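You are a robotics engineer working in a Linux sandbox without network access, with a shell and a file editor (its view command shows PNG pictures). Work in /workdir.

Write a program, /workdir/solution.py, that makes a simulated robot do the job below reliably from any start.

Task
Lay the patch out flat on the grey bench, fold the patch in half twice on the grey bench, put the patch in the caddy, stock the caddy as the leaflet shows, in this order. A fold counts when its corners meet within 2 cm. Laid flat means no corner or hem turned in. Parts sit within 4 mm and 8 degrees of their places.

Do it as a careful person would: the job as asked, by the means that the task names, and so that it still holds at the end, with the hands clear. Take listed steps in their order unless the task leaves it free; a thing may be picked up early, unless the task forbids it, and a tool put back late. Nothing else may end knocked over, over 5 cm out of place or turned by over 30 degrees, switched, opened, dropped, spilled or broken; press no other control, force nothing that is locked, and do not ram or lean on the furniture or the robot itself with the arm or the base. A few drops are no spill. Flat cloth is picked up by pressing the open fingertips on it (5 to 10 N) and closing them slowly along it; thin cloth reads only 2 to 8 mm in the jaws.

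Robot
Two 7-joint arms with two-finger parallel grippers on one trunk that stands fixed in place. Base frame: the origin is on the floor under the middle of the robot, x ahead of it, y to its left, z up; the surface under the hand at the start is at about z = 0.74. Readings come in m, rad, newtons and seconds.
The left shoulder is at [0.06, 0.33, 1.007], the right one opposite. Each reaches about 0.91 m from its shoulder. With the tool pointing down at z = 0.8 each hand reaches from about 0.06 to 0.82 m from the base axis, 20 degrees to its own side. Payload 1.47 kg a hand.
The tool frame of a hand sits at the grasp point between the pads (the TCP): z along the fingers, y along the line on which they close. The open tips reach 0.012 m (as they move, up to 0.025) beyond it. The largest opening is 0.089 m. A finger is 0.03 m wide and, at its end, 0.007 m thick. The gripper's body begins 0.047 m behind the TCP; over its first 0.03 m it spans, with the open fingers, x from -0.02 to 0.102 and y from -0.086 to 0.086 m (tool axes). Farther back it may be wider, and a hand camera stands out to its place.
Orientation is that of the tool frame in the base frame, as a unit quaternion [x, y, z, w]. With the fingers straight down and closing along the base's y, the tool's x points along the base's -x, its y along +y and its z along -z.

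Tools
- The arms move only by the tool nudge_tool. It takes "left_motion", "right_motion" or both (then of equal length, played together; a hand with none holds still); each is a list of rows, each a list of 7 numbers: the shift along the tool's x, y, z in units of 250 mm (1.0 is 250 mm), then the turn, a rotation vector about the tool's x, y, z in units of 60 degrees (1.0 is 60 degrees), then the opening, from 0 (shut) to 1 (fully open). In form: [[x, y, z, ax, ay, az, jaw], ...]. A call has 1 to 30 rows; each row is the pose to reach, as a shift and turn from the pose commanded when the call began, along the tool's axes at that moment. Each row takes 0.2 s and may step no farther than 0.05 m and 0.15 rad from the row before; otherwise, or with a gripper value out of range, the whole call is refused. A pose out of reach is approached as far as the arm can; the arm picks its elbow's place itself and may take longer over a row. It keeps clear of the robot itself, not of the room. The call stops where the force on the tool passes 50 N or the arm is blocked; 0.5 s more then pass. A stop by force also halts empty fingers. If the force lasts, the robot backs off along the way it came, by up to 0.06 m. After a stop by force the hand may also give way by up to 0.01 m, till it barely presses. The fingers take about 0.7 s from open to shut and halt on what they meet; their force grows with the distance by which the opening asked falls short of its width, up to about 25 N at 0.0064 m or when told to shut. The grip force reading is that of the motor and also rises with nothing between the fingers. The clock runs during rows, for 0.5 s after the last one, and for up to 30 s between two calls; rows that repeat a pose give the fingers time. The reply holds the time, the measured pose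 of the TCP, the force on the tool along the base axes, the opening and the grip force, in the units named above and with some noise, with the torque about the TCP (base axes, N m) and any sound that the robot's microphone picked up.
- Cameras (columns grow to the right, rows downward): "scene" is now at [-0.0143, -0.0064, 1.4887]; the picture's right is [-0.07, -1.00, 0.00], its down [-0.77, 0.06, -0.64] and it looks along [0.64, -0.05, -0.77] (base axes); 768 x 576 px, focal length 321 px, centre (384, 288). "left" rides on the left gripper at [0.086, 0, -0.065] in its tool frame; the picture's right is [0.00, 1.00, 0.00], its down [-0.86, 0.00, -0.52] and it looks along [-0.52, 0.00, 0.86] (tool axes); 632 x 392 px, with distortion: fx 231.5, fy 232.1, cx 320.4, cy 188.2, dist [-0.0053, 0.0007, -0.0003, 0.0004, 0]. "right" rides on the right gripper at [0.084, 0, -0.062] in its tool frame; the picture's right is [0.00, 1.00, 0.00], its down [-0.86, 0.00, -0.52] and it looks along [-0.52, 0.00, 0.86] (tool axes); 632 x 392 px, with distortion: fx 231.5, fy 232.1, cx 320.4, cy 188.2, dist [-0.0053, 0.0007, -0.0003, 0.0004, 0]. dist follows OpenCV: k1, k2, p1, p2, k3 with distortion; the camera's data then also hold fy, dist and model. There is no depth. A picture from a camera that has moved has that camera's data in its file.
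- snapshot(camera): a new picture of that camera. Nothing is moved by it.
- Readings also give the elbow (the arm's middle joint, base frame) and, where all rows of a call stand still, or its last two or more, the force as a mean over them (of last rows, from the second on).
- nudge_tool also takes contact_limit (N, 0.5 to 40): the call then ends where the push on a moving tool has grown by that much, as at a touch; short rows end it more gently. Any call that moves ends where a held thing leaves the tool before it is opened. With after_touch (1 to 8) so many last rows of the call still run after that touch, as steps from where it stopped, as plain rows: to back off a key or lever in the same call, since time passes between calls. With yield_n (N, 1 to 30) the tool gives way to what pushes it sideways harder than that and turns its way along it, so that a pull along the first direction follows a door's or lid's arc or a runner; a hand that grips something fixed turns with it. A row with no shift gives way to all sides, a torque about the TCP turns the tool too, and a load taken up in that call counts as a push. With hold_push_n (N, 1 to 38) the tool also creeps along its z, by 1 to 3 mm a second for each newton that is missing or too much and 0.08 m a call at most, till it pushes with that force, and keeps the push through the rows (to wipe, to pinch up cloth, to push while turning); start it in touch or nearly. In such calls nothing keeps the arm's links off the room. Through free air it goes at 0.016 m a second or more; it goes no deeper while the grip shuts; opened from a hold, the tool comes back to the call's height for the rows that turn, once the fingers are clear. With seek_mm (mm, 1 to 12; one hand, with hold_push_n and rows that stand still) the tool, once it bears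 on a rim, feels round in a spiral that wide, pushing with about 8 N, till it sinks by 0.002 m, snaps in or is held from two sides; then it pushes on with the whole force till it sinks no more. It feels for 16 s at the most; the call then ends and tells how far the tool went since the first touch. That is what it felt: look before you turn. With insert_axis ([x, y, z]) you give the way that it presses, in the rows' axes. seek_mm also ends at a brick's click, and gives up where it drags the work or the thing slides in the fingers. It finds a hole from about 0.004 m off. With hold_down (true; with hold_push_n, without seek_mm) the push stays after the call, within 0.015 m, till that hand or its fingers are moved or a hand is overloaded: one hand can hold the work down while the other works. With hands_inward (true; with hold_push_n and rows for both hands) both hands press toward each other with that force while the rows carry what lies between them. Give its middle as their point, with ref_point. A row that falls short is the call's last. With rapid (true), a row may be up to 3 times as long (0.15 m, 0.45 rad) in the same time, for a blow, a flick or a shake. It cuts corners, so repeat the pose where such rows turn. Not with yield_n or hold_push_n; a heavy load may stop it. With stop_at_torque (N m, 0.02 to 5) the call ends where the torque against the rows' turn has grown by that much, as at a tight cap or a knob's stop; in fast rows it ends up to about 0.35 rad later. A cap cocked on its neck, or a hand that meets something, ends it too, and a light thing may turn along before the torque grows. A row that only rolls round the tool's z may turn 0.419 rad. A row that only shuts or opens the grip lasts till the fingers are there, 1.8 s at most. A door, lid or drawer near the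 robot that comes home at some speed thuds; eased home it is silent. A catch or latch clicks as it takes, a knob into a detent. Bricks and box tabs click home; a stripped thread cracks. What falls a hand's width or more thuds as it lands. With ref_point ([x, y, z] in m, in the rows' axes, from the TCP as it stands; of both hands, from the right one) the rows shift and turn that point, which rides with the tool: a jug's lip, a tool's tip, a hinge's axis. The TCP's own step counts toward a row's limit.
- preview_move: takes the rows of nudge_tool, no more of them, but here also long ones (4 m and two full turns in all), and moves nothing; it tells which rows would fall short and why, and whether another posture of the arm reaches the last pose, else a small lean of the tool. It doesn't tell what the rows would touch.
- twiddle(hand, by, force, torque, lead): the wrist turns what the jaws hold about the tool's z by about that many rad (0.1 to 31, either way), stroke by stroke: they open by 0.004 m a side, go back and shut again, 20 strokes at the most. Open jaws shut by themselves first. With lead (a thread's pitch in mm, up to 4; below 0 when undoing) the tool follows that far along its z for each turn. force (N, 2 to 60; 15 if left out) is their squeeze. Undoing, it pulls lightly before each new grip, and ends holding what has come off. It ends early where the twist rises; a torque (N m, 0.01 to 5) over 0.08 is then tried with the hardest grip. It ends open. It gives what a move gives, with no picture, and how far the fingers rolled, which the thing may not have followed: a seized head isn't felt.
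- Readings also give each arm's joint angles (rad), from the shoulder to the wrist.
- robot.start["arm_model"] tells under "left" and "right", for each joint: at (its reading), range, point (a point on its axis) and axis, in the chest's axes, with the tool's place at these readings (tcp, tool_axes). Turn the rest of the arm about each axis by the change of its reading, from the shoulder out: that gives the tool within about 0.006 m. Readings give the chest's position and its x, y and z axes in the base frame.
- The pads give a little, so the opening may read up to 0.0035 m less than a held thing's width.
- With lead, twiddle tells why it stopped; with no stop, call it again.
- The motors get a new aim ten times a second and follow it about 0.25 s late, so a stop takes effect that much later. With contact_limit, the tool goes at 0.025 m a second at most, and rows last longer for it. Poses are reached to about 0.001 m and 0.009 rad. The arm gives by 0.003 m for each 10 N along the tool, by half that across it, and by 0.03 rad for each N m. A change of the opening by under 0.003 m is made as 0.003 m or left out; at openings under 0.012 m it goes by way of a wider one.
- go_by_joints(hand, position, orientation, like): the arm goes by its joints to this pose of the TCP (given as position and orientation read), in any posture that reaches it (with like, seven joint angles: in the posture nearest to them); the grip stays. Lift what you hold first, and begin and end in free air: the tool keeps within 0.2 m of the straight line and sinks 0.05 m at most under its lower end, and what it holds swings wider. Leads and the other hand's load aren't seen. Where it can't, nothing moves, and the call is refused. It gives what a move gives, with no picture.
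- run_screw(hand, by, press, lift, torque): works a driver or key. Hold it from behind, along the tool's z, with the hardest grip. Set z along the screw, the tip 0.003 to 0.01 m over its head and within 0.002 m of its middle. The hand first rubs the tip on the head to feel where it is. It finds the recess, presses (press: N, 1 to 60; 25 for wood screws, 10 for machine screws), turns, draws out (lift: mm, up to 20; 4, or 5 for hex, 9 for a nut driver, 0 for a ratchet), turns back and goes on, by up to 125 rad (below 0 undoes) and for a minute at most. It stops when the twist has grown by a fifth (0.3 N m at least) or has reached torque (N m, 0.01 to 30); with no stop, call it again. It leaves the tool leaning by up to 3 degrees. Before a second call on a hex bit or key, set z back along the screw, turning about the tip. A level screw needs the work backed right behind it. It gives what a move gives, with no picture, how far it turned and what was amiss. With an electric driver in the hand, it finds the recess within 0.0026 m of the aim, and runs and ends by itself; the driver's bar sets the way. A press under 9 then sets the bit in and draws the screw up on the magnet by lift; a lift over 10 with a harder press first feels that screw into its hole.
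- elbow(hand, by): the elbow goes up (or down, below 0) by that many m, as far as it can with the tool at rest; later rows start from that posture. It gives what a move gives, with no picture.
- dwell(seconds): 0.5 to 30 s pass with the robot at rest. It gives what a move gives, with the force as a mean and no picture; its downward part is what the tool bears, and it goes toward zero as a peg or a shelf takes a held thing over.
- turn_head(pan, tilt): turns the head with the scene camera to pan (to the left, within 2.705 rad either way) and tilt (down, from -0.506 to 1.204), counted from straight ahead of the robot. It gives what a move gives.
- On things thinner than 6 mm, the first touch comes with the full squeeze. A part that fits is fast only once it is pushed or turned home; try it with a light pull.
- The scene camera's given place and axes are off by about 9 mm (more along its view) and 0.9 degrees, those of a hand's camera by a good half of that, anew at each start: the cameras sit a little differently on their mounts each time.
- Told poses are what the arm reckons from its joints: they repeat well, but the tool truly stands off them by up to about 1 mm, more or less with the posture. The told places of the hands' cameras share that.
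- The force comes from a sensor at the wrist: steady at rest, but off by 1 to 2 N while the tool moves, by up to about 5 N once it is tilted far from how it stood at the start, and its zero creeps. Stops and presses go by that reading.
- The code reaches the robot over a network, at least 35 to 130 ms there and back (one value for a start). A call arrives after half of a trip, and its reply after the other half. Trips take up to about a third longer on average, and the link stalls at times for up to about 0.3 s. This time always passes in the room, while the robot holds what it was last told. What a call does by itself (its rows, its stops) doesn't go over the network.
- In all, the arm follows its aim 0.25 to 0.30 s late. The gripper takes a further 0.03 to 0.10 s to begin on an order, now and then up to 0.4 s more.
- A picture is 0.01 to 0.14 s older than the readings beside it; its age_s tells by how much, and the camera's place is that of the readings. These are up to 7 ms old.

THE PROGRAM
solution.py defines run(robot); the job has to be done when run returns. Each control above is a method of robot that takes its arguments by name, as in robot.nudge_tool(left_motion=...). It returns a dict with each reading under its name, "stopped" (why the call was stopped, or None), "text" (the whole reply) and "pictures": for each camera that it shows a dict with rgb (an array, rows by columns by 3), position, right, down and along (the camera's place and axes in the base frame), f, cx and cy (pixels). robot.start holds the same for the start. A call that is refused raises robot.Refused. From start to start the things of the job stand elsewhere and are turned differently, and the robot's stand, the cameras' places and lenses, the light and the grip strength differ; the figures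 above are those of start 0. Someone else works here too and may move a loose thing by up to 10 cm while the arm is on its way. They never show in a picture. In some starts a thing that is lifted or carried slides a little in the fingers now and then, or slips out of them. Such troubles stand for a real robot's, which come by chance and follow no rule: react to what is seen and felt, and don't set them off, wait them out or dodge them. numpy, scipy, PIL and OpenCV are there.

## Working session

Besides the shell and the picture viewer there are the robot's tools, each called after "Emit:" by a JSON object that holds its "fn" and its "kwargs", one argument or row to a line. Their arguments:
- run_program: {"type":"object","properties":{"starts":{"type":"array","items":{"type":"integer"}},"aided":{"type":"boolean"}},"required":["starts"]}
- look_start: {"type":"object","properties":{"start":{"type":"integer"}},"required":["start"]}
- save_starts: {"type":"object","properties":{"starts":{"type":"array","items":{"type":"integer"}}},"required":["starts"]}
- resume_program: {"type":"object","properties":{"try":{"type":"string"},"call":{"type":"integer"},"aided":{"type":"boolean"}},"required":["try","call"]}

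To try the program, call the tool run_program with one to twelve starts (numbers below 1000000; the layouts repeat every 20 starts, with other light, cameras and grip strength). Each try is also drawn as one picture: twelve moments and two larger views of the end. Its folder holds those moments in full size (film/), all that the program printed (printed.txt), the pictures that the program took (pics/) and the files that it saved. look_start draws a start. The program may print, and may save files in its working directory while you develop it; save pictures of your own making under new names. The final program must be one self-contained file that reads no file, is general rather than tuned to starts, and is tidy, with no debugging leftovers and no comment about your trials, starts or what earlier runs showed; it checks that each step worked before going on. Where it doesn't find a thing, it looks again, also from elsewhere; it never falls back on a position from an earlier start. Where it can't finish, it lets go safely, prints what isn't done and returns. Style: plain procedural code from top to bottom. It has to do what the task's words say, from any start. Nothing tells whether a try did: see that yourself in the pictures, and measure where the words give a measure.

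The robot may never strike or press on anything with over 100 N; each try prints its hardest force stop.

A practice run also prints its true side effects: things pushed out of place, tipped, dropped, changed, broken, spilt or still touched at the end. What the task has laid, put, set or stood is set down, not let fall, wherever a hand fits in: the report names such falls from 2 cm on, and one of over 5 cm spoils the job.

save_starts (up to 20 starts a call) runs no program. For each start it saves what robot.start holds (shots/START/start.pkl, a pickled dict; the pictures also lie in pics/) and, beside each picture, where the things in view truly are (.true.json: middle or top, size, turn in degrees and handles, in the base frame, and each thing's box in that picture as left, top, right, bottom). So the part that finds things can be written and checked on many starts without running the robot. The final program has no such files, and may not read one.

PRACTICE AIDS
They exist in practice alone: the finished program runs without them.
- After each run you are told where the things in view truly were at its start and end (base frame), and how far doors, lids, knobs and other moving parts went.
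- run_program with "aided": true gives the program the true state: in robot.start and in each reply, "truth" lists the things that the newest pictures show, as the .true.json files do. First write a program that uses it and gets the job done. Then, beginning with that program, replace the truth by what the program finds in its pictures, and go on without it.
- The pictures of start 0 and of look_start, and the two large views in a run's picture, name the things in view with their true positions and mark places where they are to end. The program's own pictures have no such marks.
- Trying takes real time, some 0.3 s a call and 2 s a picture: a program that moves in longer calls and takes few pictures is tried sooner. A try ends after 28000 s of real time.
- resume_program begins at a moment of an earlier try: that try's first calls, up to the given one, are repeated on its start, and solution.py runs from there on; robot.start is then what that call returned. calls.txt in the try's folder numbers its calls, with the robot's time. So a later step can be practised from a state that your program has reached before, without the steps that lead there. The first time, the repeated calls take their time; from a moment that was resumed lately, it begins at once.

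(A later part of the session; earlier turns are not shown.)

```bash
cd /workdir; cat dev/stock.py dev/main.py
```

```text
SEAT_FLOOR = 0.006
CARRY_HEIGHT = 0.095


def seat_of(name):
    return state["caddy"][:2] + turned(np.array([RACK_LINE, PARTS[name]["seat"]]), state["caddy"][2])


def seat_height(name):
    return RACK_TOP if name == "patch tape roll" else SEAT_FLOOR


def grip_height(name):
    """How far above a part's foot the fingertips take it."""
    return 0.008 if name == "patch tape roll" else 0.025


def part_pose(name, xy, foot, heading, jaw):
    """The right hand's pose round a part whose foot is so high above the bench."""
    return pose(xy, state["bench_z"] + foot + grip_height(name) + tips_beyond_tcp(PARTS[name]["width"]), heading, jaw)


def foot_height(name):
    return measured("right")[2] - part_pose(name, (0, 0), 0, 0, 0)[2]


def holds_part(hand, across):
    return abs(width(hand) - across + 0.001) < 0.004


def room_round(name, xy, tips, heading, jaw):
    """The least gap between the hand and other things when it takes a part there, with its fingertips so high."""
    rim = rectangle(CADDY_SIZE, 0, count=25)[:, :2]
    things = [(state["caddy"][:2] + turned(point, state["caddy"][2]), 0.0, RACK_TOP) for point in rim]
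    things += [(point, -0.02, 0.2) for point in state["leaflet"]]
    for other in set(PARTS) - {name}:
        found = state["parts"].get(other, dict(place=seat_of(other), level=SEAT_FLOOR, lying=False, across=PARTS[other]["width"]))
        top = found["level"] + (found["across"] if found["lying"] else PARTS[other]["height"])
        things += [(point, found["across"] / 2, top) for point in footprint(other, found)]
    gaps = [0.012]
    for place, radius, top in things:
        ahead, aside, rise = (place - xy) @ unit(heading), abs((place - xy) @ unit(heading + 90)), top - tips
        back, front, side = (0.016, 0.016, 0.009) if rise < 0.025 else (0.02, 0.02, 0.022) if rise < 0.064 else (0.04, 0.115, 0.045)
        if rise > 0:
            gaps.append(np.hypot(max(ahead - front, -ahead - back, 0), max(aside - jaw / 2 - side, 0)) - radius)
    return min(gaps)


def grasp_heading(name, found, tips, jaw):
    """The heading that leaves the hand most room, with the camera away from the arm's base."""
    place = found["place"]
    out, near = azimuth("right", place), np.linalg.norm(place[:2] - SHOULDER["right"]) < 0.36
    if found["lying"] or not PARTS[name]["rim"]:
        turns = wrap(place[2] - out + np.array([0, 180]) + (0 if found["lying"] else 90))
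    else:
        turns = np.arange(-150.0, 151, 10)
    costs = [abs(out + turn + 90) / 90 - 1000 * room_round(name, place[:2], tips, out + turn, jaw)
             + max(abs(turn) - (60 if near else 150), 0) / 5 for turn in turns]
    return out + turns[np.argmin(costs)]


def sight_part(robot, name, found, heading):
    """Looks at a part from right above it. Gives its place, or None if it is not there."""
    place, cams, swing = found["place"], [], 6 * (found["lying"] or not PARTS[name]["rim"])
    for height in (0.2, 0.125):
        over = pose(place[:2] - 0.06 * found["lying"] * unit(heading), state["bench_z"] + found["level"] + height, heading, JAW_MAX)
        if not cams:
            move(robot, {"right": [over]})
            tidy_posture(robot, "right")
        cams.append(look(robot, "right", over))
        keep('pick', cams[-1]); watch()  #D
        place, clear = fit_edges(cams[-1:], found["edges"], found["level"], place, 0.008 if found["lying"] else 0.006, swing)
        log('PICK', name, place.round(4), round(clear, 2), truth(name))  #D
        if clear < 0.36:
            return None
    return fit_edges(cams, found["edges"], found["level"], place, 0.002, swing / 3)[0]


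def shut_on(robot, hand, across):
    """Shuts the fingers gently on a part. If it isn't between them, they open again."""
    jaw = state["pose"][hand][6]
    openings = [*np.arange(jaw - 0.005, across - 0.006, -0.005)] + [across - 0.01] * 3
    move(robot, {hand: [changed(measured(hand), jaw=opening) for opening in openings]})
    log('GRIP', across, width(hand), state['reading'][hand + '_grip_force'], state['reading'][hand + '_force'])  #D
    if not holds_part(hand, across):
        move(robot, {hand: [changed(measured(hand), jaw=jaw)]})


def pick_part(robot, name):
    """Takes a part from above and lifts it. False if it is not there or not held."""
    found = state["parts"][name]
    across, jaw = found["across"], found["across"] + (0.024 if found["lying"] else 0.012)
    tips = found["level"] + (0.002 if found["lying"] else grip_height(name))
    heading = grasp_heading(name, found, tips, jaw)
    place = sight_part(robot, name, found, heading)
    if place is None:
        state["mistaken"] += [found["place"][:2]] * found["lying"]
        return False
    heading += wrap(place[2] - found["place"][2])
    low = state["bench_z"] + tips + tips_beyond_tcp(across)
    move(robot, {"right": [pose(place, low + rise, heading, jaw) for rise in (0.07, 0.065, 0.06, 0.055)]})
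    move(robot, {"right": [pose(place, low - (0.01 if found["lying"] else 0), heading, jaw)]}, step=0.01, contact_limit=4)
    if measured("right")[2] < low + 0.008:
        move(robot, {"right": [changed(measured("right"), z=measured("right")[2] + 0.003 * found["lying"])]})
        shut_on(robot, "right", across)
    move(robot, {"right": [changed(measured("right"), z=z) for z in (low + 0.02, low - found["level"] + CARRY_HEIGHT)]}, step=0.025)
    return holds_part("right", across)


def release_part(robot, across):
    p = changed(measured("right"), jaw=across + 0.012)
    move(robot, {"right": [p]})
    move(robot, {"right": [changed(p, z=p[2] + 0.06), changed(p, z=state["bench_z"] + 0.145, jaw=JAW_MAX)]}, step=0.03)


def put_down(robot, xy, heading, tips, across):
    """Carries the held part to a place on the bench and lowers it till it touches."""
    p = changed(measured("right"), xy=xy, heading=heading)
    low = state["bench_z"] + tips + tips_beyond_tcp(across)
    if move(robot, {"right": [p, changed(p, z=low + 0.03)]}, step=0.025):
        move(robot, {"right": [changed(p, z=low - 0.008)]}, step=0.005, contact_limit=4)
    release_part(robot, across)


def leaning(xy, tips, heading, lean, jaw, across):
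    """The left hand's pose round a part, with the fingertips at this place and height."""
    p = pose(xy, state["bench_z"] + tips, heading, jaw, lean * unit(heading))
    p[:3] -= tips_beyond_tcp(across) * rotation(p).apply([0, 0, 1.0])
    return p


def stand_up(robot, name):
    """Sets the fallen part that the right hand holds on its foot again: it's laid on the free bench, and the left hand
    takes it from a slant and tips it upright."""
    spot = np.array([max(state["front"] + 0.07, 0.39), state["limit"] + 0.04])
    put_down(robot, spot, 0, 0.002, state["parts"][name]["across"])
    park(robot, "right")
    cams = [look(robot, "left", pose(spot - [0.06, 0], state["bench_z"] + height, 0, JAW_MAX)) for height in (0.22, 0.15)]
    for cam in cams: keep('fallen', cam); watch()  #D
    found = likeliest(lying_on(cams, name, np.linalg.norm(plan_places() - spot, axis=2) < 0.06, 0), 0.36)
    log('STAND', name, found and (found['place'], found['across'], found['clear']), truth(name))  #D
    if found:
        across, up = found["across"], min(0.032, PARTS[name]["height"] - 0.004)
        heading, jaw = wrap(found["place"][2] + 60) - 60, across + 0.024
        xy = found["place"][:2] + (up - PARTS[name]["height"] / 2) * unit(heading)
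        move(robot, {"left": [leaning(xy, tips, heading, lean, jaw, across) for tips, lean in ((0.14, 0), (0.1, -15), (0.05, -15))]})
        if move(robot, {"left": [leaning(xy, 0.006, heading, -15, jaw, across)]}, step=0.01, contact_limit=4):
            shut_on(robot, "left", across)
        grip = state["pose"]["left"][6]
        move(robot, {"left": [leaning(xy, 0.06, heading, -15, grip, across), leaning(spot, 0.1, -90, 0, grip, across)]}, step=0.025)
        if holds_part("left", across):
            move(robot, {"left": [leaning(spot, tips, -90, 75, grip, across) for tips in (0.12, up + 0.02)]}, step=0.025)
            move(robot, {"left": [leaning(spot, up - 0.008, -90, 75, grip, across)]}, step=0.004, contact_limit=3)
            p = changed(measured("left"), jaw=jaw)
            move(robot, {"left": [p]})
            move(robot, {"left": [changed(p, xy=p[:2] + [0, 0.05], z=p[2] + rise) for rise in (0.012, 0.15)]}, step=0.02)
    park(robot, "left")


def see_seat(robot, name):
    """Looks down on a part's seat and notes where the caddy stands. True if the part sits there, None if the caddy is gone."""
    part = PARTS[name]
    over = seat_of(name) + max(-0.04 - part["seat"], 0) * unit(state["caddy"][2] + 90)
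    cam = look(robot, "right", pose(over, state["bench_z"] + 0.145, state["caddy"][2] - 90, JAW_MAX))
    keep('seat', cam); watch()  #D
    caddy, clear = fit_edges([cam], caddy_edges(list(PARTS)[list(PARTS).index(name) + 1:]), 0, state["caddy"], 0.007, 1.5)
    log('CADDY', caddy.round(4), round(clear, 2))  #D
    if clear < 0.33:
        return None
    state["caddy"] = caddy
    place, clear = fit_edges([cam], top_edges(name), seat_height(name), [*seat_of(name), caddy[2]], 0.008)
    top = coloured(cam, "metal" if part["mark"] < part["height"] / 2 else name)
    shown = mean_round([cam], [top], place[:2], seat_height(name) + part["height"], 0.4 * part["width"])
    log('SEAT', name, (place[:2] - seat_of(name)).round(4), round(clear, 2), round(shown, 2), truth(name))  #D
    if clear > 0.36 and shown > part["cover"] and np.linalg.norm(place[:2] - seat_of(name)) < 0.004:
        return True
    caddy, clear = fit_edges([cam], seat_edges(name), 0, caddy, 0.0012)
    log('SOCKET', (caddy - state["caddy"]).round(4), round(clear, 2))  #D
    if clear > 0.4:
        state["caddy"] = caddy
    return False


def seat_part(robot, name):
    """Carries the held part to its seat and lowers it in, feeling for the hole. If it won't go in, it goes back."""
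    back, grip, seat, home = measured("right"), state["pose"]["right"][6], seat_of(name), seat_height(name)
    heading, across = state["caddy"][2] - 90, PARTS[name]["width"]
    move(robot, {"right": [part_pose(name, seat, CARRY_HEIGHT, heading, grip)]}, step=0.02)
    for reach in (4, 8):
        if holds_part("right", across):
            move(robot, {"right": [part_pose(name, seat, home + 0.068, heading, grip)]}, step=0.025)
        if holds_part("right", across):
            move(robot, {"right": [part_pose(name, seat, home - 0.006, heading, grip)]}, step=0.004, contact_limit=4)
        log('DOWN', name, 'foot %.4f' % foot_height(name), state['reading']['right_force'], state['reading']['right_ft_torque'])  #D
        if holds_part("right", across) and foot_height(name) > home + 0.011:
            move(robot, {"right": [measured("right")] * 3}, hold_push_n=8, seek_mm=reach)
            log('SEEK', name, 'foot %.4f' % foot_height(name), (measured('right')[:2] - seat).round(4))  #D
        if not holds_part("right", across) or foot_height(name) < home + 0.011:
            release_part(robot, across)
            return
    move(robot, {"right": [changed(measured("right"), z=back[2])]}, step=0.02)
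    put_down(robot, back[:2], back[3], state["parts"][name]["level"] + grip_height(name), across)


def stock_part(robot, name, loose):
    """Puts one part in its seat and sees that it sits there. Where it is not as expected, the bench is surveyed anew."""
    sits = see_seat(robot, name)
    for attempt in range(5):
        if not sits and (attempt or sits is None or name not in state["parts"]):
            log('RESURVEY', name, attempt)  #D
            survey(robot, loose)
            sits = see_seat(robot, name)
        if sits:
            break
        if sits is not None and name in state["parts"] and pick_part(robot, name):
            if state["parts"][name]["lying"]:
                stand_up(robot, name)
            else:
                seat_part(robot, name)
        tidy_posture(robot, "right")
        sits = see_seat(robot, name)
    return sits


def patch_place(cams):
    """Where the survey's pictures show the patch, or None."""
    blob = largest_blob(share(cams, ["patch"], 0.01) > 0.6)
    return plan_places()[blob].mean(0) if blob.sum() > 500 else None


def fetch_patch(robot, place):
    """Takes the patch from among the parts or out of the caddy, and sets it down on the free bench."""
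    cam = look(robot, "right", pose(place - [0.09, 0], state["bench_z"] + 0.3, 0, JAW_MAX, (22, 0)))
    keep('fetch', cam)  #D
    outline = outline_of(cam, state["bench_z"] + 0.015)[0]
    if outline is None:
        return
    spots = middle_of(outline) + 0.01 * (np.array(list(np.ndindex(21, 21))) - 10)
    xy = max(spots, key=lambda xy: 2 * min(inside(outline, xy), 0.04) + min(room_from_parts(xy), 0.07) - 0.1 * np.linalg.norm(xy - place))
    heading, jaw = azimuth("right", xy), 0.06
    move(robot, {"right": [tips_at("right", xy, height, heading, jaw, level=True) for height in (0.17, 0.09)]})
    move(robot, {"right": [tips_at("right", xy, 0.0, heading, jaw, level=True)]}, step=0.01, contact_limit=3)
    if tips_of("right")[2] < state["bench_z"] + 0.028:
        gather(robot, "right", jaw)
    move(robot, {"right": [changed(measured("right"), z=measured("right")[2] + 0.1)]}, step=0.025)
    set_down(robot)
    let_go(robot, ["right"])


def find_patch(robot, cams):
    """The outline of the patch that a survey shows, once it lies on the free bench; None if it isn't found."""
    place = patch_place(cams)
    log('PLACE', place, state['limit'])  #D
    if place is not None and place[1] < state["limit"] - 0.08:
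        fetch_patch(robot, place)
        place = work_middle()
    park(robot, "right")
    return None if place is None else see_patch(robot, place)


def halves(outline):
    """The sides that a fold can leave of this rectangle."""
    sides = sides_of(box_of(outline))[:2]
    return [sides / [2, 1], sides / [1, 2]]


def has_shape(outline, shapes, slack):
    """Whether the outline is a full rectangle with one of these pairs of sides. Layers that lie askew make it larger."""
    shape('SHAPE', outline)  #D
    if outline is None:
        return False
    sides = np.sort(sides_of(box_of(outline))[:2])
    return (min(np.abs(sides - np.sort(pair)).max() for pair in shapes) < slack
            and np.linalg.norm(corner_gaps(outline), axis=1).max() < slack + 0.005)


def corners_meet(packet, slack):
    """Whether the packet's near right corner, where its layers lie open, is a full square corner and lies smooth."""
    corners = ordered_corners(packet)
    ways = np.array([unit(bearing(corners[0] - corners[k])) for k in (1, 3)])
    near = packet[np.argsort(np.linalg.norm(packet - corners[0], axis=1))[:100]] @ ways.T
    return np.linalg.norm(near - near.max(0), axis=1).min() < slack + 0.0028 and corner_shades(packet)[0] < 37 * slack


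def fold_twice(robot, flat, slack):
    """Folds the flat patch twice. Gives its outline, and whether both folds came out true."""
    log('STAGE flat', state['reading']['clock'], tp('lies_open')); shape('FOLD0', flat)  #D
    strip = first_fold(robot, flat)
    gaps(robot, 'fold1')  #D
    if not has_shape(strip, halves(flat), slack):
        return strip, False
    outline = turn_strip(robot, strip)
    gaps(robot, 'turned')  #D
    if not has_shape(outline, halves(flat), slack + 0.003):
        return outline, False
    log('STAGE strip', state['reading']['clock'])  #D
    packet = second_fold(robot, outline)
    gaps(robot, 'fold2')  #D
    return packet, (has_shape(packet, halves(strip), slack) and corners_meet(packet, slack)
                    and 2 * area_of(packet) / area_of(strip) < 1 + 4.5 * slack)


def find_tray(robot):
    """Looks whether the caddy still stands where it was, else for it. Gives the middle of its tray."""
    if see_seat(robot, next(iter(PARTS))) is None:
        survey(robot, PARTS)
    return state["caddy"][:2] + turned(np.array(TRAY_MIDDLE), state["caddy"][2])


def lies_in_tray(robot, packet):
    """Whether the packet lies within the tray, as large as it was on the bench."""
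    tray = find_tray(robot)
    cam = look(robot, "right", pose(tray - [0.07, 0], state["bench_z"] + 0.24, 0, JAW_MAX, (22, 0)))
    keep('tray', cam); gaps(robot, 'tray')  #D
    outline = outline_of(cam, state["bench_z"] + 0.015)[0]
    if not has_shape(outline, [sides_of(box_of(packet))[:2]], 0.02):
        return False
    reach = np.abs((outline - tray) @ np.array([unit(state["caddy"][2]), unit(state["caddy"][2] + 90)]).T).max(0)
    return np.all(reach < np.array(TRAY_SIZE) / 2 + 0.004)


def stow_patch(robot, outline):
    """Lays the patch flat, folds it twice and puts it in the caddy. After a step that failed, it starts afresh."""
    for attempt in range(6):
        if astray(outline):
            outline = find_patch(robot, survey(robot, PARTS))
        outline = lay_flat(robot, outline, attempt > 0)
        if astray(outline):
            continue
        if not lies_flat(outline, 0.02):
            break
        outline, folded = fold_twice(robot, outline, 0.0055 + 0.0007 * attempt)
        if folded:
            log('STAGE square', state['reading']['clock'])  #D
            tray = find_tray(robot)
            park(robot, "right")
            put_in_caddy(robot, outline, tray)
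            if lies_in_tray(robot, outline):
                log('STAGE tray', state['reading']['clock'])  #D
                return True
            outline = None
        log('STAGE AGAIN', attempt)  #D
    return False


def let_go_safely(robot):
    """Sets down whatever the hands still hold."""
    if width("right") > 0.012 and width("right") > state["pose"]["right"][6] + 0.003:
        across = width("right")
        move(robot, {"right": [changed(measured("right"), z=state["bench_z"] + 0.16)]})
        put_down(robot, np.array([state["front"] + 0.1, state["limit"] + 0.04]), 0, 0.002, across)
    set_down(robot)
    let_go(robot, ["left", "right"])


def run(robot):
    begin(robot)
    stowed, loose = False, list(PARTS)
    try:
        cams = survey(robot, PARTS, calibrate=True)
        if len(state["parts"]) < len(PARTS):
            cams = survey(robot, PARTS)
        note_free_bench()
        stowed = stow_patch(robot, find_patch(robot, cams))
        while stowed and loose and stock_part(robot, loose[0], loose):
            state["parts"].pop(loose.pop(0), None)
    except Exception as trouble:
        log(__import__('traceback').format_exc())  #D
        print("Stopped by:", trouble)
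        let_go_safely(robot)
    for hand in ("right", "left"):
        rest(robot, hand)
    gaps(robot, 'end'); log('STAGE end', state['reading']['clock'], stowed, loose)  #D
    if not stowed:
        print("Not done: the patch does not lie folded twice in the caddy.")
    if loose:
        print("Not done: these parts are not in their seats:", ", ".join(loose))
```

```bash
cd /workdir; cat dev/cloth.py dev/hands.py
```

```text
SIDE = 0.32
PITCH = 0.001


def tones(rgb):
    """Each pixel against the bench's grey: the logs of green over red, of green over blue and of the brightness."""
    logs = np.log(cv2.GaussianBlur(rgb, (0, 0), 0.7).astype(np.float32) + 4)
    a, b = logs[..., 1] - logs[..., 0], logs[..., 1] - logs[..., 2]
    grey = (np.abs(a) < 0.3) & (np.abs(b) < 0.3) & (rgb[..., 1] > 65)
    return [tone - np.median(tone[grey]) for tone in (a, b, logs[..., 1])]


def largest_blob(cells):
    labels = ndimage.label(cells)[0]
    return labels == 1 + np.argmax(np.bincount(labels.ravel(), minlength=2)[1:])


def cloth_pixels(rgb):
    a, b, _ = tones(rgb)
    green = ndimage.binary_opening((a > 0.03) & (a + b > 0.26) & (b > 0.1) & (rgb[..., 1] > 18), iterations=1)
    blob = largest_blob(green)
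    return ndimage.binary_fill_holes(blob | ndimage.binary_closing(blob, iterations=3))


def hidden_pixels(cam):
    """The rim of a hand camera's picture and the part that the open fingers cover."""
    hidden = np.ones(cam["rgb"].shape[:2], np.uint8)
    clear = [(3, 3), (628, 3), (628, 330), (520, 330), (440, 222), (385, 222), (385, 335), (255, 335), (255, 222),
             (200, 222), (120, 330), (3, 330)]
    return cv2.fillPoly(hidden, [np.array(clear)], 0).astype(bool)


def outline_of(cam, z):
    """The patch's outline on the level z, anticlockwise, and whether the picture shows all of it."""
    pixels = cloth_pixels(cam["rgb"])
    if pixels.sum() < 400:
        return None, False
    origin = on_level(cam, np.argwhere(pixels).mean(0)[::-1], z)[0] - 0.4
    plan = plan_view(cam, origin, (800, 800), PITCH, z, cv2.GaussianBlur(pixels.astype(np.float32), (0, 0), 0.7)) > 0.5
    contours = cv2.findContours(plan.astype(np.uint8), cv2.RETR_EXTERNAL, cv2.CHAIN_APPROX_NONE)[0]
    if not contours:
        return None, False
    outline = origin + PITCH * max(contours, key=cv2.contourArea)[:, 0, ::-1]
    if cv2.contourArea(outline.astype(np.float32), True) < 0:
        outline = outline[::-1]
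    return outline, not (pixels & hidden_pixels(cam)).any()


def area_of(outline):
    return cv2.contourArea(outline.astype(np.float32))


def middle_of(outline):
    m = cv2.moments((outline * 1000).astype(np.float32))
    return np.array([m["m10"], m["m01"]]) / m["m00"] / 1000


def inside(outline, xy):
    """How far a point lies inside the outline (below 0: outside)."""
    return cv2.pointPolygonTest(outline.astype(np.float32), (float(xy[0]), float(xy[1])), True)


def box_of(outline):
    """Corners (anticlockwise) of the smallest rectangle round the outline."""
    box = cv2.boxPoints(cv2.minAreaRect((outline * 1000).astype(np.float32))).astype(float) / 1000
    return box if cv2.contourArea(box.astype(np.float32), True) > 0 else box[::-1]


def sides_of(polygon):
    return np.linalg.norm(np.roll(polygon, -1, 0) - polygon, axis=1)


def hem_corners(outline):
    """Where straight lines through the four sides of the outline meet (anticlockwise)."""
    box, lines = box_of(outline), []
    for a, b in zip(box, np.roll(box, -1, 0)):
        along = (outline - a) @ (b - a) / np.sum((b - a) ** 2)
        side = outline[(np.abs(along - 0.5) < 0.36) & ((outline - a) @ unit(bearing(b - a) + 90) < 0.05)]
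        if len(side) < 10:
            return box
        dx, dy, x, y = cv2.fitLine((1000 * side).astype(np.float32), cv2.DIST_HUBER, 0, 0.01, 0.001).ravel()
        lines.append([-dy, dx, (dx * y - dy * x) / 1000])
    lines = np.array(lines, float)
    return np.array([np.linalg.solve(lines[[k - 1, k], :2], lines[[k - 1, k], 2]) for k in range(4)])


def near_corners(outline):
    """The outline's right and left corner on the robot's side."""
    return np.array([outline[outline @ way < (outline @ way).min() + 0.001].mean(0) for way in (unit(45), unit(-45))])


def ordered_corners(outline):
    """The near right, far right, far left and near left corner."""
    corners = hem_corners(outline)
    return np.roll(corners, -np.argmin(corners @ unit(45)), 0)


def middle_line(outline, towards):
    """The two ends of the line that halves the outline and runs most nearly that way."""
    corners = hem_corners(outline)
    middles = (corners + np.roll(corners, 1, 0)) / 2
    k = np.argmax([unit(bearing(middles[n - 2] - middles[n])) @ unit(towards) for n in range(4)])
    centre, line = middles.mean(0), bearing(middles[k - 2] - middles[k])
    along = (outline[np.abs((outline - centre) @ unit(line + 90)) < 0.025] - centre) @ unit(line)
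    return centre + np.median(along[along < 0]) * unit(line), centre + np.median(along[along > 0]) * unit(line)


def corner_shades(outline):
    """How much darker than the cloth round it each corner is in the newest view, as it is where it stands up or is crumpled."""
    origin, cam = outline.min(0) - 0.01, state["view"]
    shape = tuple(((np.ptp(outline, axis=0) + 0.02) / PITCH).astype(int))
    light = plan_view(cam, origin, shape, PITCH, state["bench_z"] + 0.003, np.log(cam["rgb"].sum(2, dtype=np.float32) + 10))
    cloth = cv2.fillPoly(np.zeros(shape, np.uint8), [np.round((outline - origin) / PITCH).astype(np.int32)[:, ::-1]], 1)
    inner = ndimage.distance_transform_edt(cloth) > 4
    light = ndimage.gaussian_filter(light * inner, 2.5)[inner] / ndimage.gaussian_filter(1.0 * inner, 2.5)[inner]
    cells = origin + PITCH * np.argwhere(inner)
    near = [light[np.argsort(np.linalg.norm(cells - corner, axis=1))[:3200]] for corner in ordered_corners(outline)]
    return np.array([np.median(values) - values[:650].min() for values in near])


def see_patch(robot, near, height=0.5):
    """Looks down on the patch with the left hand, again from elsewhere till all of it is in view."""
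    near = np.array(near, float)
    for _ in range(4):
        xy = [max(near[0] - 0.21 * height, 0.24), near[1]]
        state["view"] = look(robot, "left", pose(xy, state["bench_z"] + height - 0.093, 0, JAW_MAX, (22, 0)))
        outline, whole = outline_of(state["view"], state["bench_z"] + 0.003)
        if whole:
            keep('see', state["view"])  #D
            tidy_posture(robot, "left")
            return outline
        if outline is not None:
            near = (outline.min(0) + outline.max(0)) / 2 - [0.02, 0]
        height = min(height + 0.05, 0.58)
    return outline


def width(hand):
    return state["reading"][hand + "_gripper_width"]


def holds(hand):
    return width(hand) > 0.0008


def both_hold():
    return holds("left") and holds("right")


def tips_of(hand):
    p = measured(hand)
    return p[:3] + tips_beyond_tcp(p[6]) * rotation(p).apply([0, 0, 1.0])


def span_now():
    return np.linalg.norm((tips_of("left") - tips_of("right"))[:2])


def middle_now():
    return (tips_of("left") + tips_of("right"))[:2] / 2


def line_now():
    return 90 + wrap(bearing(tips_of("left") - tips_of("right")) - 90)


def slide_fingers(robot, hand, start, end, shift, force):
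    """Moves the fingers slowly from one opening to another while they press on the cloth."""
    p, count = measured(hand), max(2, int(abs(end - start) / 0.006))
    rows = [changed(p, jaw=jaw, xy=p[:2] + np.multiply(shift, k / count), heading=p[3] + 0.3 * (k % 2))
            for k, jaw in enumerate(np.linspace(start, end, count + 1))][1:]
    move(robot, {hand: rows + rows[-1:] * 3}, hold_push_n=force)


def hover(robot, grasps, low=False, lean=0):
    """Brings the open fingers to just above the cloth. A grasp: place, heading, opening, shift while shutting."""
    for heights, step in (((0.04, 0.04) if low else (0.17, 0.08), 0.045), ((0.028, 0.008), 0.025)):
        if not move(robot, {hand: [tips_at(hand, xy, height, heading, jaw, lean * unit(heading), height < 0.1) for height in heights]
                            for hand, (xy, heading, jaw, _) in grasps.items()}, step=step):
            return False
    return True


def press(robot, hand, force, rows=3):
    """Lowers the fingertips from just above the cloth till they bear on it. Gives the force sensor's zero."""
    zero = float(np.clip(state["reading"][hand + "_force"][2], -1, 2))
    for _ in range(4):
        move(robot, {hand: [measured(hand)] * rows}, hold_push_n=force + zero)
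        if state["reading"][hand + "_force"][2] > zero + 1.4:
            break
    return zero


def gather(robot, hand, jaw, shift=(0.0, 0.0)):
    """Presses the open fingertips on the cloth and closes them along it."""
    press(robot, hand, 5.5)
    slide_fingers(robot, hand, jaw, 0.0, shift, 7)


def lift_off(robot, hands):
    move(robot, {hand: [changed(measured(hand), z=measured(hand)[2] + 0.025)] for hand in hands})
    return all(holds(hand) for hand in hands)


def pinch(robot, grasps, widenings=(0.0, 0.016)):
    """Pinches the cloth up with each hand. A hand that comes up empty takes more of it."""
    hands = list(grasps)
    for wider in widenings:
        takes = {hand: (grasps[hand][0] + grasps[hand][3] * wider / grasps[hand][2], grasps[hand][1], grasps[hand][2] + wider,
                        grasps[hand][3] * (1 + wider / grasps[hand][2])) for hand in hands}
        if not hover(robot, takes, low=wider > 0):
            return False
        for hand, (_, _, jaw, shift) in takes.items():
            gather(robot, hand, jaw, shift)
        if lift_off(robot, hands):
            return all(holds(hand) for hand in grasps)
        hands = [hand for hand in hands if not holds(hand)]
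    return False


def let_go(robot, hands, jaw=0.045):
    move(robot, {hand: [changed(measured(hand), jaw=jaw)] for hand in hands})
    move(robot, {hand: [tips_at(hand, tips_of(hand)[:2], max(0.17, tips_of(hand)[2] - state["bench_z"]), measured(hand)[3], jaw)]
                 for hand in hands})


def park(robot, hand):
    y, heading = (state["limit"] - 0.27, 45) if hand == "right" else (state["limit"] + 0.5, 0)
    move(robot, {hand: [pose([state["front"] + 0.1, y], 1.06, heading, 0.06)]})
    tidy_posture(robot, hand)


def carry(robot, stations, step=0.045, lean=(0.0, 0.0), **options):
    """Takes both hands along, as they stand to each other. A station: the middle between them, the height,
    the bearing from the right hand to the left and the span."""
    line, paths, fine = line_now(), {}, []
    here = np.array([*middle_now(), (tips_of("left") + tips_of("right"))[2] / 2 - state["bench_z"], line, span_now()])
    for xy, height, turn, span in stations:
        there = np.array([*xy, height, turn, span])
        fine += list(np.linspace(here, there, 2 + int(abs(turn - here[3]) / 25))[1:])
        here = there
    for hand, side in (("left", 0.5), ("right", -0.5)):
        heading = measured(hand)[3] - line
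        paths[hand] = [tips_at(hand, [x, y] + side * span * unit(turn), height, heading + turn, 0, lean)
                       for x, y, height, turn, span in fine]
    return move(robot, paths, step=step, **options) and both_hold()


def stretch(robot, height, most):
    """Draws the hands apart till the cloth between them is taut, and gives the span that leaves it just slack."""
    carry(robot, [(middle_now(), height, line_now(), span_now() + most)], step=0.01, contact_limit=2)
    log('STRETCH', span_now())  #D
    return span_now() - 0.006


def vertices_of(outline):
    hull = cv2.convexHull(outline.astype(np.float32))
    points = cv2.approxPolyDP(hull, 0.009, True)[:, 0].astype(float)
    return points if cv2.contourArea(points.astype(np.float32), True) > 0 else points[::-1]


def corner_angle(outline, vertex, reach=0.06):
    """The angle that the outline makes at a vertex, between points so far from it."""
    k = np.argmin(np.linalg.norm(outline - vertex, axis=1))
    arms = []
    for ring in (np.roll(outline, -k, 0), np.roll(outline, -k - 1, 0)[::-1]):
        far = np.linalg.norm(ring - vertex, axis=1)
        arms.append(ring[np.argmax(far > reach)] - ring[np.argmax(far > 0.2 * reach)])
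    return abs(wrap(bearing(arms[0]) - bearing(arms[1])))


def apex_of(outline):
    """The square corner of a patch that lies folded to a triangle, else None."""
    size, points = cv2.minEnclosingTriangle((1000 * outline[:, None]).astype(np.float32))
    points = points[:, 0].astype(float) / 1000
    if area_of(outline) > 0.85 * size / 1e6 and 0.4 < area_of(outline) / SIDE ** 2 < 0.54:
        return outline[np.argmin(np.linalg.norm(outline - points[np.argmax(sides_of(points)) - 1], axis=1))]
    return None


def hang_and_trail(robot, outline, turn, jaw, apex):
    """Lifts the patch by an outstanding corner and trails it down on the bench. Where it lies folded, it is lifted by a
    small pinch well inside the apex at which the layers lie open, which takes the upper layer alone."""
    middle, points, state["held_x"] = middle_of(outline), vertices_of(outline), 0.0
    merits = [np.linalg.norm(point - middle) + 0.2 * (point - middle) @ unit(turn) - max(corner_angle(outline, point, 0.04) - 92, 0) / 400
              for point in points]
    tip = points[np.argmax(merits)] if apex is None else apex
    inward = unit(bearing(outline[np.abs(np.linalg.norm(outline - tip, axis=1) - 0.05) < 0.004].mean(0) - tip))
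    jaw, depth = (jaw + 0.008, 0.012) if apex is None else (jaw + 0.002, 0.032)
    log('APEX', apex)  #D
    xy = tip + (jaw / 2 + depth) * inward
    heading = azimuth("left", xy) + wrap(bearing(inward) + 90 - azimuth("left", xy), 180)
    held = pinch(robot, {"left": (xy, heading, jaw, inward * jaw / 2)})
    log('GATHER hang', width('left'))  #D
    if held:
        tail, way = np.array([state["front"] + 0.33, state["limit"] + 0.07]), unit(132)
        over = np.maximum(middle, [state["front"] + 0.1, state["limit"] + 0.08])
        held = (move(robot, {"left": [tips_at("left", over, 0.25, heading, 0), tips_at("left", over, 0.47, heading, 0),
                                      tips_at("left", tail, 0.47, heading, 0)]}) and
                move(robot, {"left": [tips_at("left", tail + way * ahead, height, heading, 0) for ahead, height
                                      in ((-0.01, 0.43), (0.04, 0.36), (0.25, 0.16), (0.43, 0.01))]}, step=0.035))
    let_go(robot, ["left"], jaw)
    return held


def grasp_near(outline, vertex, along, inward, jaw):
    """Where to pinch along an edge, as near to its end as both fingers find cloth under them."""
    depths = np.arange(-0.012, 0.06, 0.002)
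    for gap in np.arange(0.009, 0.06, 0.003):
        under = [depths[[inside(outline, vertex + a * along + d * inward) > 0 for d in depths]]
                 for a in (gap - 0.002, gap + jaw + 0.002)]
        if min(len(strip) for strip in under) >= 6:
            depth = max(strip[0] for strip in under) + 0.011
            if min(strip[-1] for strip in under) >= depth - 0.004:
                return vertex + (gap + jaw / 2) * along + depth * inward
    return None


def room_from_parts(xy):
    return min((np.linalg.norm(xy - place) for place, _, _ in state["obstacles"]), default=1.0)


def turned(v, degrees):
    return np.linalg.norm(v) * unit(bearing(v) + degrees)


def edge_grasps(outline, right, left, inward, jaw):
    """How the hands take the two ends of an edge, and what that costs in lean and twist; None if they can't."""
    line = 90 + wrap(bearing(left - right) - 90)
    left_xy = grasp_near(outline, left, -unit(line), inward, jaw)
    if not -20 < line < 195 or left_xy is None:
        return None
    for swing in np.sign(azimuth("right", right) - line + 90) * np.array([0, 15, 30, 45]):
        heading = line - 90 + swing
        right_xy = grasp_near(outline, right, unit(line + swing), turned(inward, swing), jaw)
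        if right_xy is None or np.linalg.norm(left_xy - right_xy) < 0.19 or room_from_parts(right_xy) < 0.06:
            continue
        p = tips_at("right", right_xy, 0.05, heading, jaw, level=True)
        if np.hypot(*p[4:6]) <= 36 and wrist_span("right", p) < 0.635:
            grasps = {"right": (right_xy, heading, jaw, unit(line + swing) * jaw / 2),
                      "left": (left_xy, line - 90, jaw, -unit(line) * jaw / 2)}
            return grasps, np.hypot(*p[4:6]) / 15 + abs(swing) / 20 + abs(line - 90) / 120
    return None


def best_edge(outline, jaw):
    """The edge of the outline that is most like a whole hem, among those that the two hands can take."""
    points, best = vertices_of(outline), None
    for k, skip in np.ndindex(len(points), 3):
        a, b = points[k], points[(k + skip + 1) % len(points)]
        length, along, inward = np.linalg.norm(b - a), unit(bearing(b - a)), unit(bearing(b - a) + 90)
        depths = (outline - a) @ inward
        if not 0.24 < length < 0.48 or depths.min() < -0.035:
            continue
        tenth = np.floor(10 * (outline - a) @ along / length)
        wavy = np.std([0, 0] + [depths[tenth == n].min() for n in range(10)])
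        angles = np.array([corner_angle(outline, a), corner_angle(outline, b)])
        unlike = min(abs(length - SIDE) / 0.015, 3 + abs(length - SIDE) / 0.04) + np.abs(angles - 90).sum() / 20 + wavy / 0.002
        just_held = max(abs(a[0] - state["held_x"]), abs(b[0] - state["held_x"])) < 0.1
        for right, left, away in ((a, b, True), (b, a, depths.max() < 0.21)):
            found = edge_grasps(outline, right, left, inward, jaw)
            if found is None:
                continue
            cost = unlike + found[1] + 8 * just_held + (0 if away else 10 if area_of(outline) > 0.8 * SIDE ** 2 else 0.5)
            log('  edge', np.round(right, 3), np.round(left, 3), 'len %.3f' % length, angles.round(), 'wavy %.4f' % wavy, away, 'cost %.1f' % cost, 'unlike %.1f' % unlike)  #D
            if best is None or cost < best["cost"]:
                best = dict(cost=cost, inward=inward, hem=depths.max() > 0.21, away=away, jaw=jaw, grasps=found[0])
    return best


def smooth_out(robot, hand, jaw, outward):
    """Sets a pinch down and opens it along the bench, so that the outer finger draws the pleat out."""
    p = measured(hand)
    across = unit(p[3] + 90)
    move(robot, {hand: [p] * 3}, hold_push_n=4)
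    slide_fingers(robot, hand, 0.0, jaw, across * np.sign(across @ outward) * jaw / 2, 5)


def set_down(robot):
    """Lowers what a hand still holds onto the free part of the bench and lets go."""
    for hand, other in (("left", "right"), ("right", "left")):
        if holds(hand) and state["pose"][hand][6] == 0 and tips_of(hand)[2] > state["bench_z"] + 0.06:
            let_go(robot, [other])
            park(robot, other)
            heading, xy = measured(hand)[3], work_middle() - [0, 0.05 if hand == "right" else 0]
            move(robot, {hand: [tips_at(hand, tips_of(hand)[:2], 0.45, heading, 0), tips_at(hand, xy, 0.45, heading, 0),
                                tips_at(hand, xy + [-0.08, 0.05], 0.03, heading, 0)]})
            let_go(robot, [hand])


def lay_by_edge(robot, edge):
    """Lifts the patch by the two ends of an edge and draws it down on the bench with the same face up. Drawn away
    from the robot, it runs over the bench's front edge, which combs out the hem that trails."""
    front, held = state["front"], pinch(robot, edge["grasps"])
    if edge["away"]:
        track = [(-0.03, 0.4), (-0.03, 0.23), (0.1, 0.17), (0.22, 0.05), (0.3, 0.025), (0.345, 0.006)]
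    else:
        track = [(0.42, 0.38), (0.42, 0.35), (0.38, 0.31), (0.23, 0.155), (0.09, 0.035), (0.05, 0.006)]
    y = state["limit"] + (0.05 if edge["hem"] else 0.09)
    if held:
        span = span_now()
        over = np.maximum(middle_now() + 0.08 * edge["inward"], [front + 0.05, y + 0.02 + span / 2 * np.sin(np.radians(line_now()))])
        held = carry(robot, [(over, 0.2, line_now(), span), (over, 0.38, line_now(), span),
                             ([front + track[0][0], y + span / 2 + 0.02], track[0][1], 90, span)])
    if held:
        span, state["held_x"] = stretch(robot, track[0][1], 0.11), front + track[-1][0]
        held = carry(robot, [([front + ahead, y + span / 2], height, 90, span) for ahead, height in track[1:]], step=0.035)
    if held and edge["hem"]:
        for hand, outward in (("right", unit(-90)), ("left", unit(90))):
            smooth_out(robot, hand, edge["jaw"] + 0.01, outward)
    set_down(robot)
    let_go(robot, ["left", "right"], edge["jaw"] + 0.01)
    park(robot, "right")
    return held


def corner_gaps(outline):
    """For each corner of the outline's box, the way from it to the nearest point of the outline."""
    return np.array([outline[np.argmin(np.linalg.norm(outline - corner, axis=1))] - corner for corner in box_of(outline)])


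def lies_flat(outline, slack, spread=0.965):
    """Whether the outline has the patch's full size and fills the corners of its box."""
    corners = corners_of(outline)  #D
    log('FLAT?', 'area %.4f' % area_of(outline), np.round(sides_of(corners), 3), np.round(np.linalg.norm(corner_gaps(outline), axis=1), 3), np.round(1000*np.array(tp('own_corners'))[:,2]-740), tp('lies_open'), np.round(sides_of(np.array(tp('own_corners'))), 3))  #D
    return area_of(outline) > spread * SIDE ** 2 and np.linalg.norm(corner_gaps(outline), axis=1).max() < slack


def wipe_corners(robot, outline):
    """At each corner one finger holds the patch down while the other wipes outward, which lays down what stands up."""
    box = box_of(outline)
    for k, gap in enumerate(corner_gaps(outline)):
        inward = unit(bearing(gap + 0.03 * unit(bearing(box[k - 2] - box[k]))))
        stroke = np.clip(2 * np.linalg.norm(gap) + 0.028, 0.05, 0.078)
        xy = box[k] + (stroke + 0.014) * inward
        heading = azimuth("left", xy) + wrap(bearing(inward) + 90 - azimuth("left", xy), 180)
        if hover(robot, {"left": (xy, heading, 0.0, None)}):
            press(robot, "left", 4.5)
            slide_fingers(robot, "left", 0.0, stroke, -inward * stroke / 2, 5)
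        let_go(robot, ["left"], stroke)


def work_middle():
    return np.array([state["front"] + 0.2, state["limit"] + 0.18])


def astray(outline):
    """Whether the patch is out of sight or lies among the parts."""
    return outline is None or middle_of(outline)[1] < state["limit"] - 0.08


def lay_flat(robot, outline, folded):
    """Shakes out and lays down the patch, each time by the best hem in sight, till it lies flat. Gives its last outline."""
    best, stale, wipes, jaw = 0.0, 2, 0, 0.036
    for attempt in range(26):
        if not astray(outline) and lies_flat(outline, 0.045, 0.92):
            log('WIPE')  #D
            wipe_corners(robot, outline)
            outline, wipes = see_patch(robot, work_middle()), wipes + 1
        if astray(outline) or state["reading"]["clock"] > GIVE_UP_AT:
            break
        if lies_flat(outline, np.clip(0.009 + 0.002 * wipes, 0.013, 0.019)) and corner_shades(outline).max() < 0.22 + 0.02 * wipes:
            break
        outline[:, 0] = np.maximum(outline[:, 0], state["front"])
        edge = best_edge(outline, jaw) if stale < (6 if area_of(outline) > 0.8 * SIDE ** 2 else 2) else None
        log('ACTION', attempt, 'edge' if edge else 'hang', edge and edge['hem'], jaw)  #D
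        apex = near_corners(outline)[0] if folded and area_of(outline) > 0.88 * np.prod(sides_of(box_of(outline))[:2]) else apex_of(outline)
        held = lay_by_edge(robot, edge) if edge else hang_and_trail(robot, outline, 20 + 130 * attempt, jaw, apex)
        folded = folded and not held
        jaw = 0.036 if held else min(jaw + 0.01, 0.066)
        outline = see_patch(robot, work_middle())
        if not held:
            stale += 0.7
        elif outline is not None:
            stale = 0 if not edge or area_of(outline) > 1.06 * best else stale + 1
            best = area_of(outline) if not edge else max(best, area_of(outline))
    return outline
```

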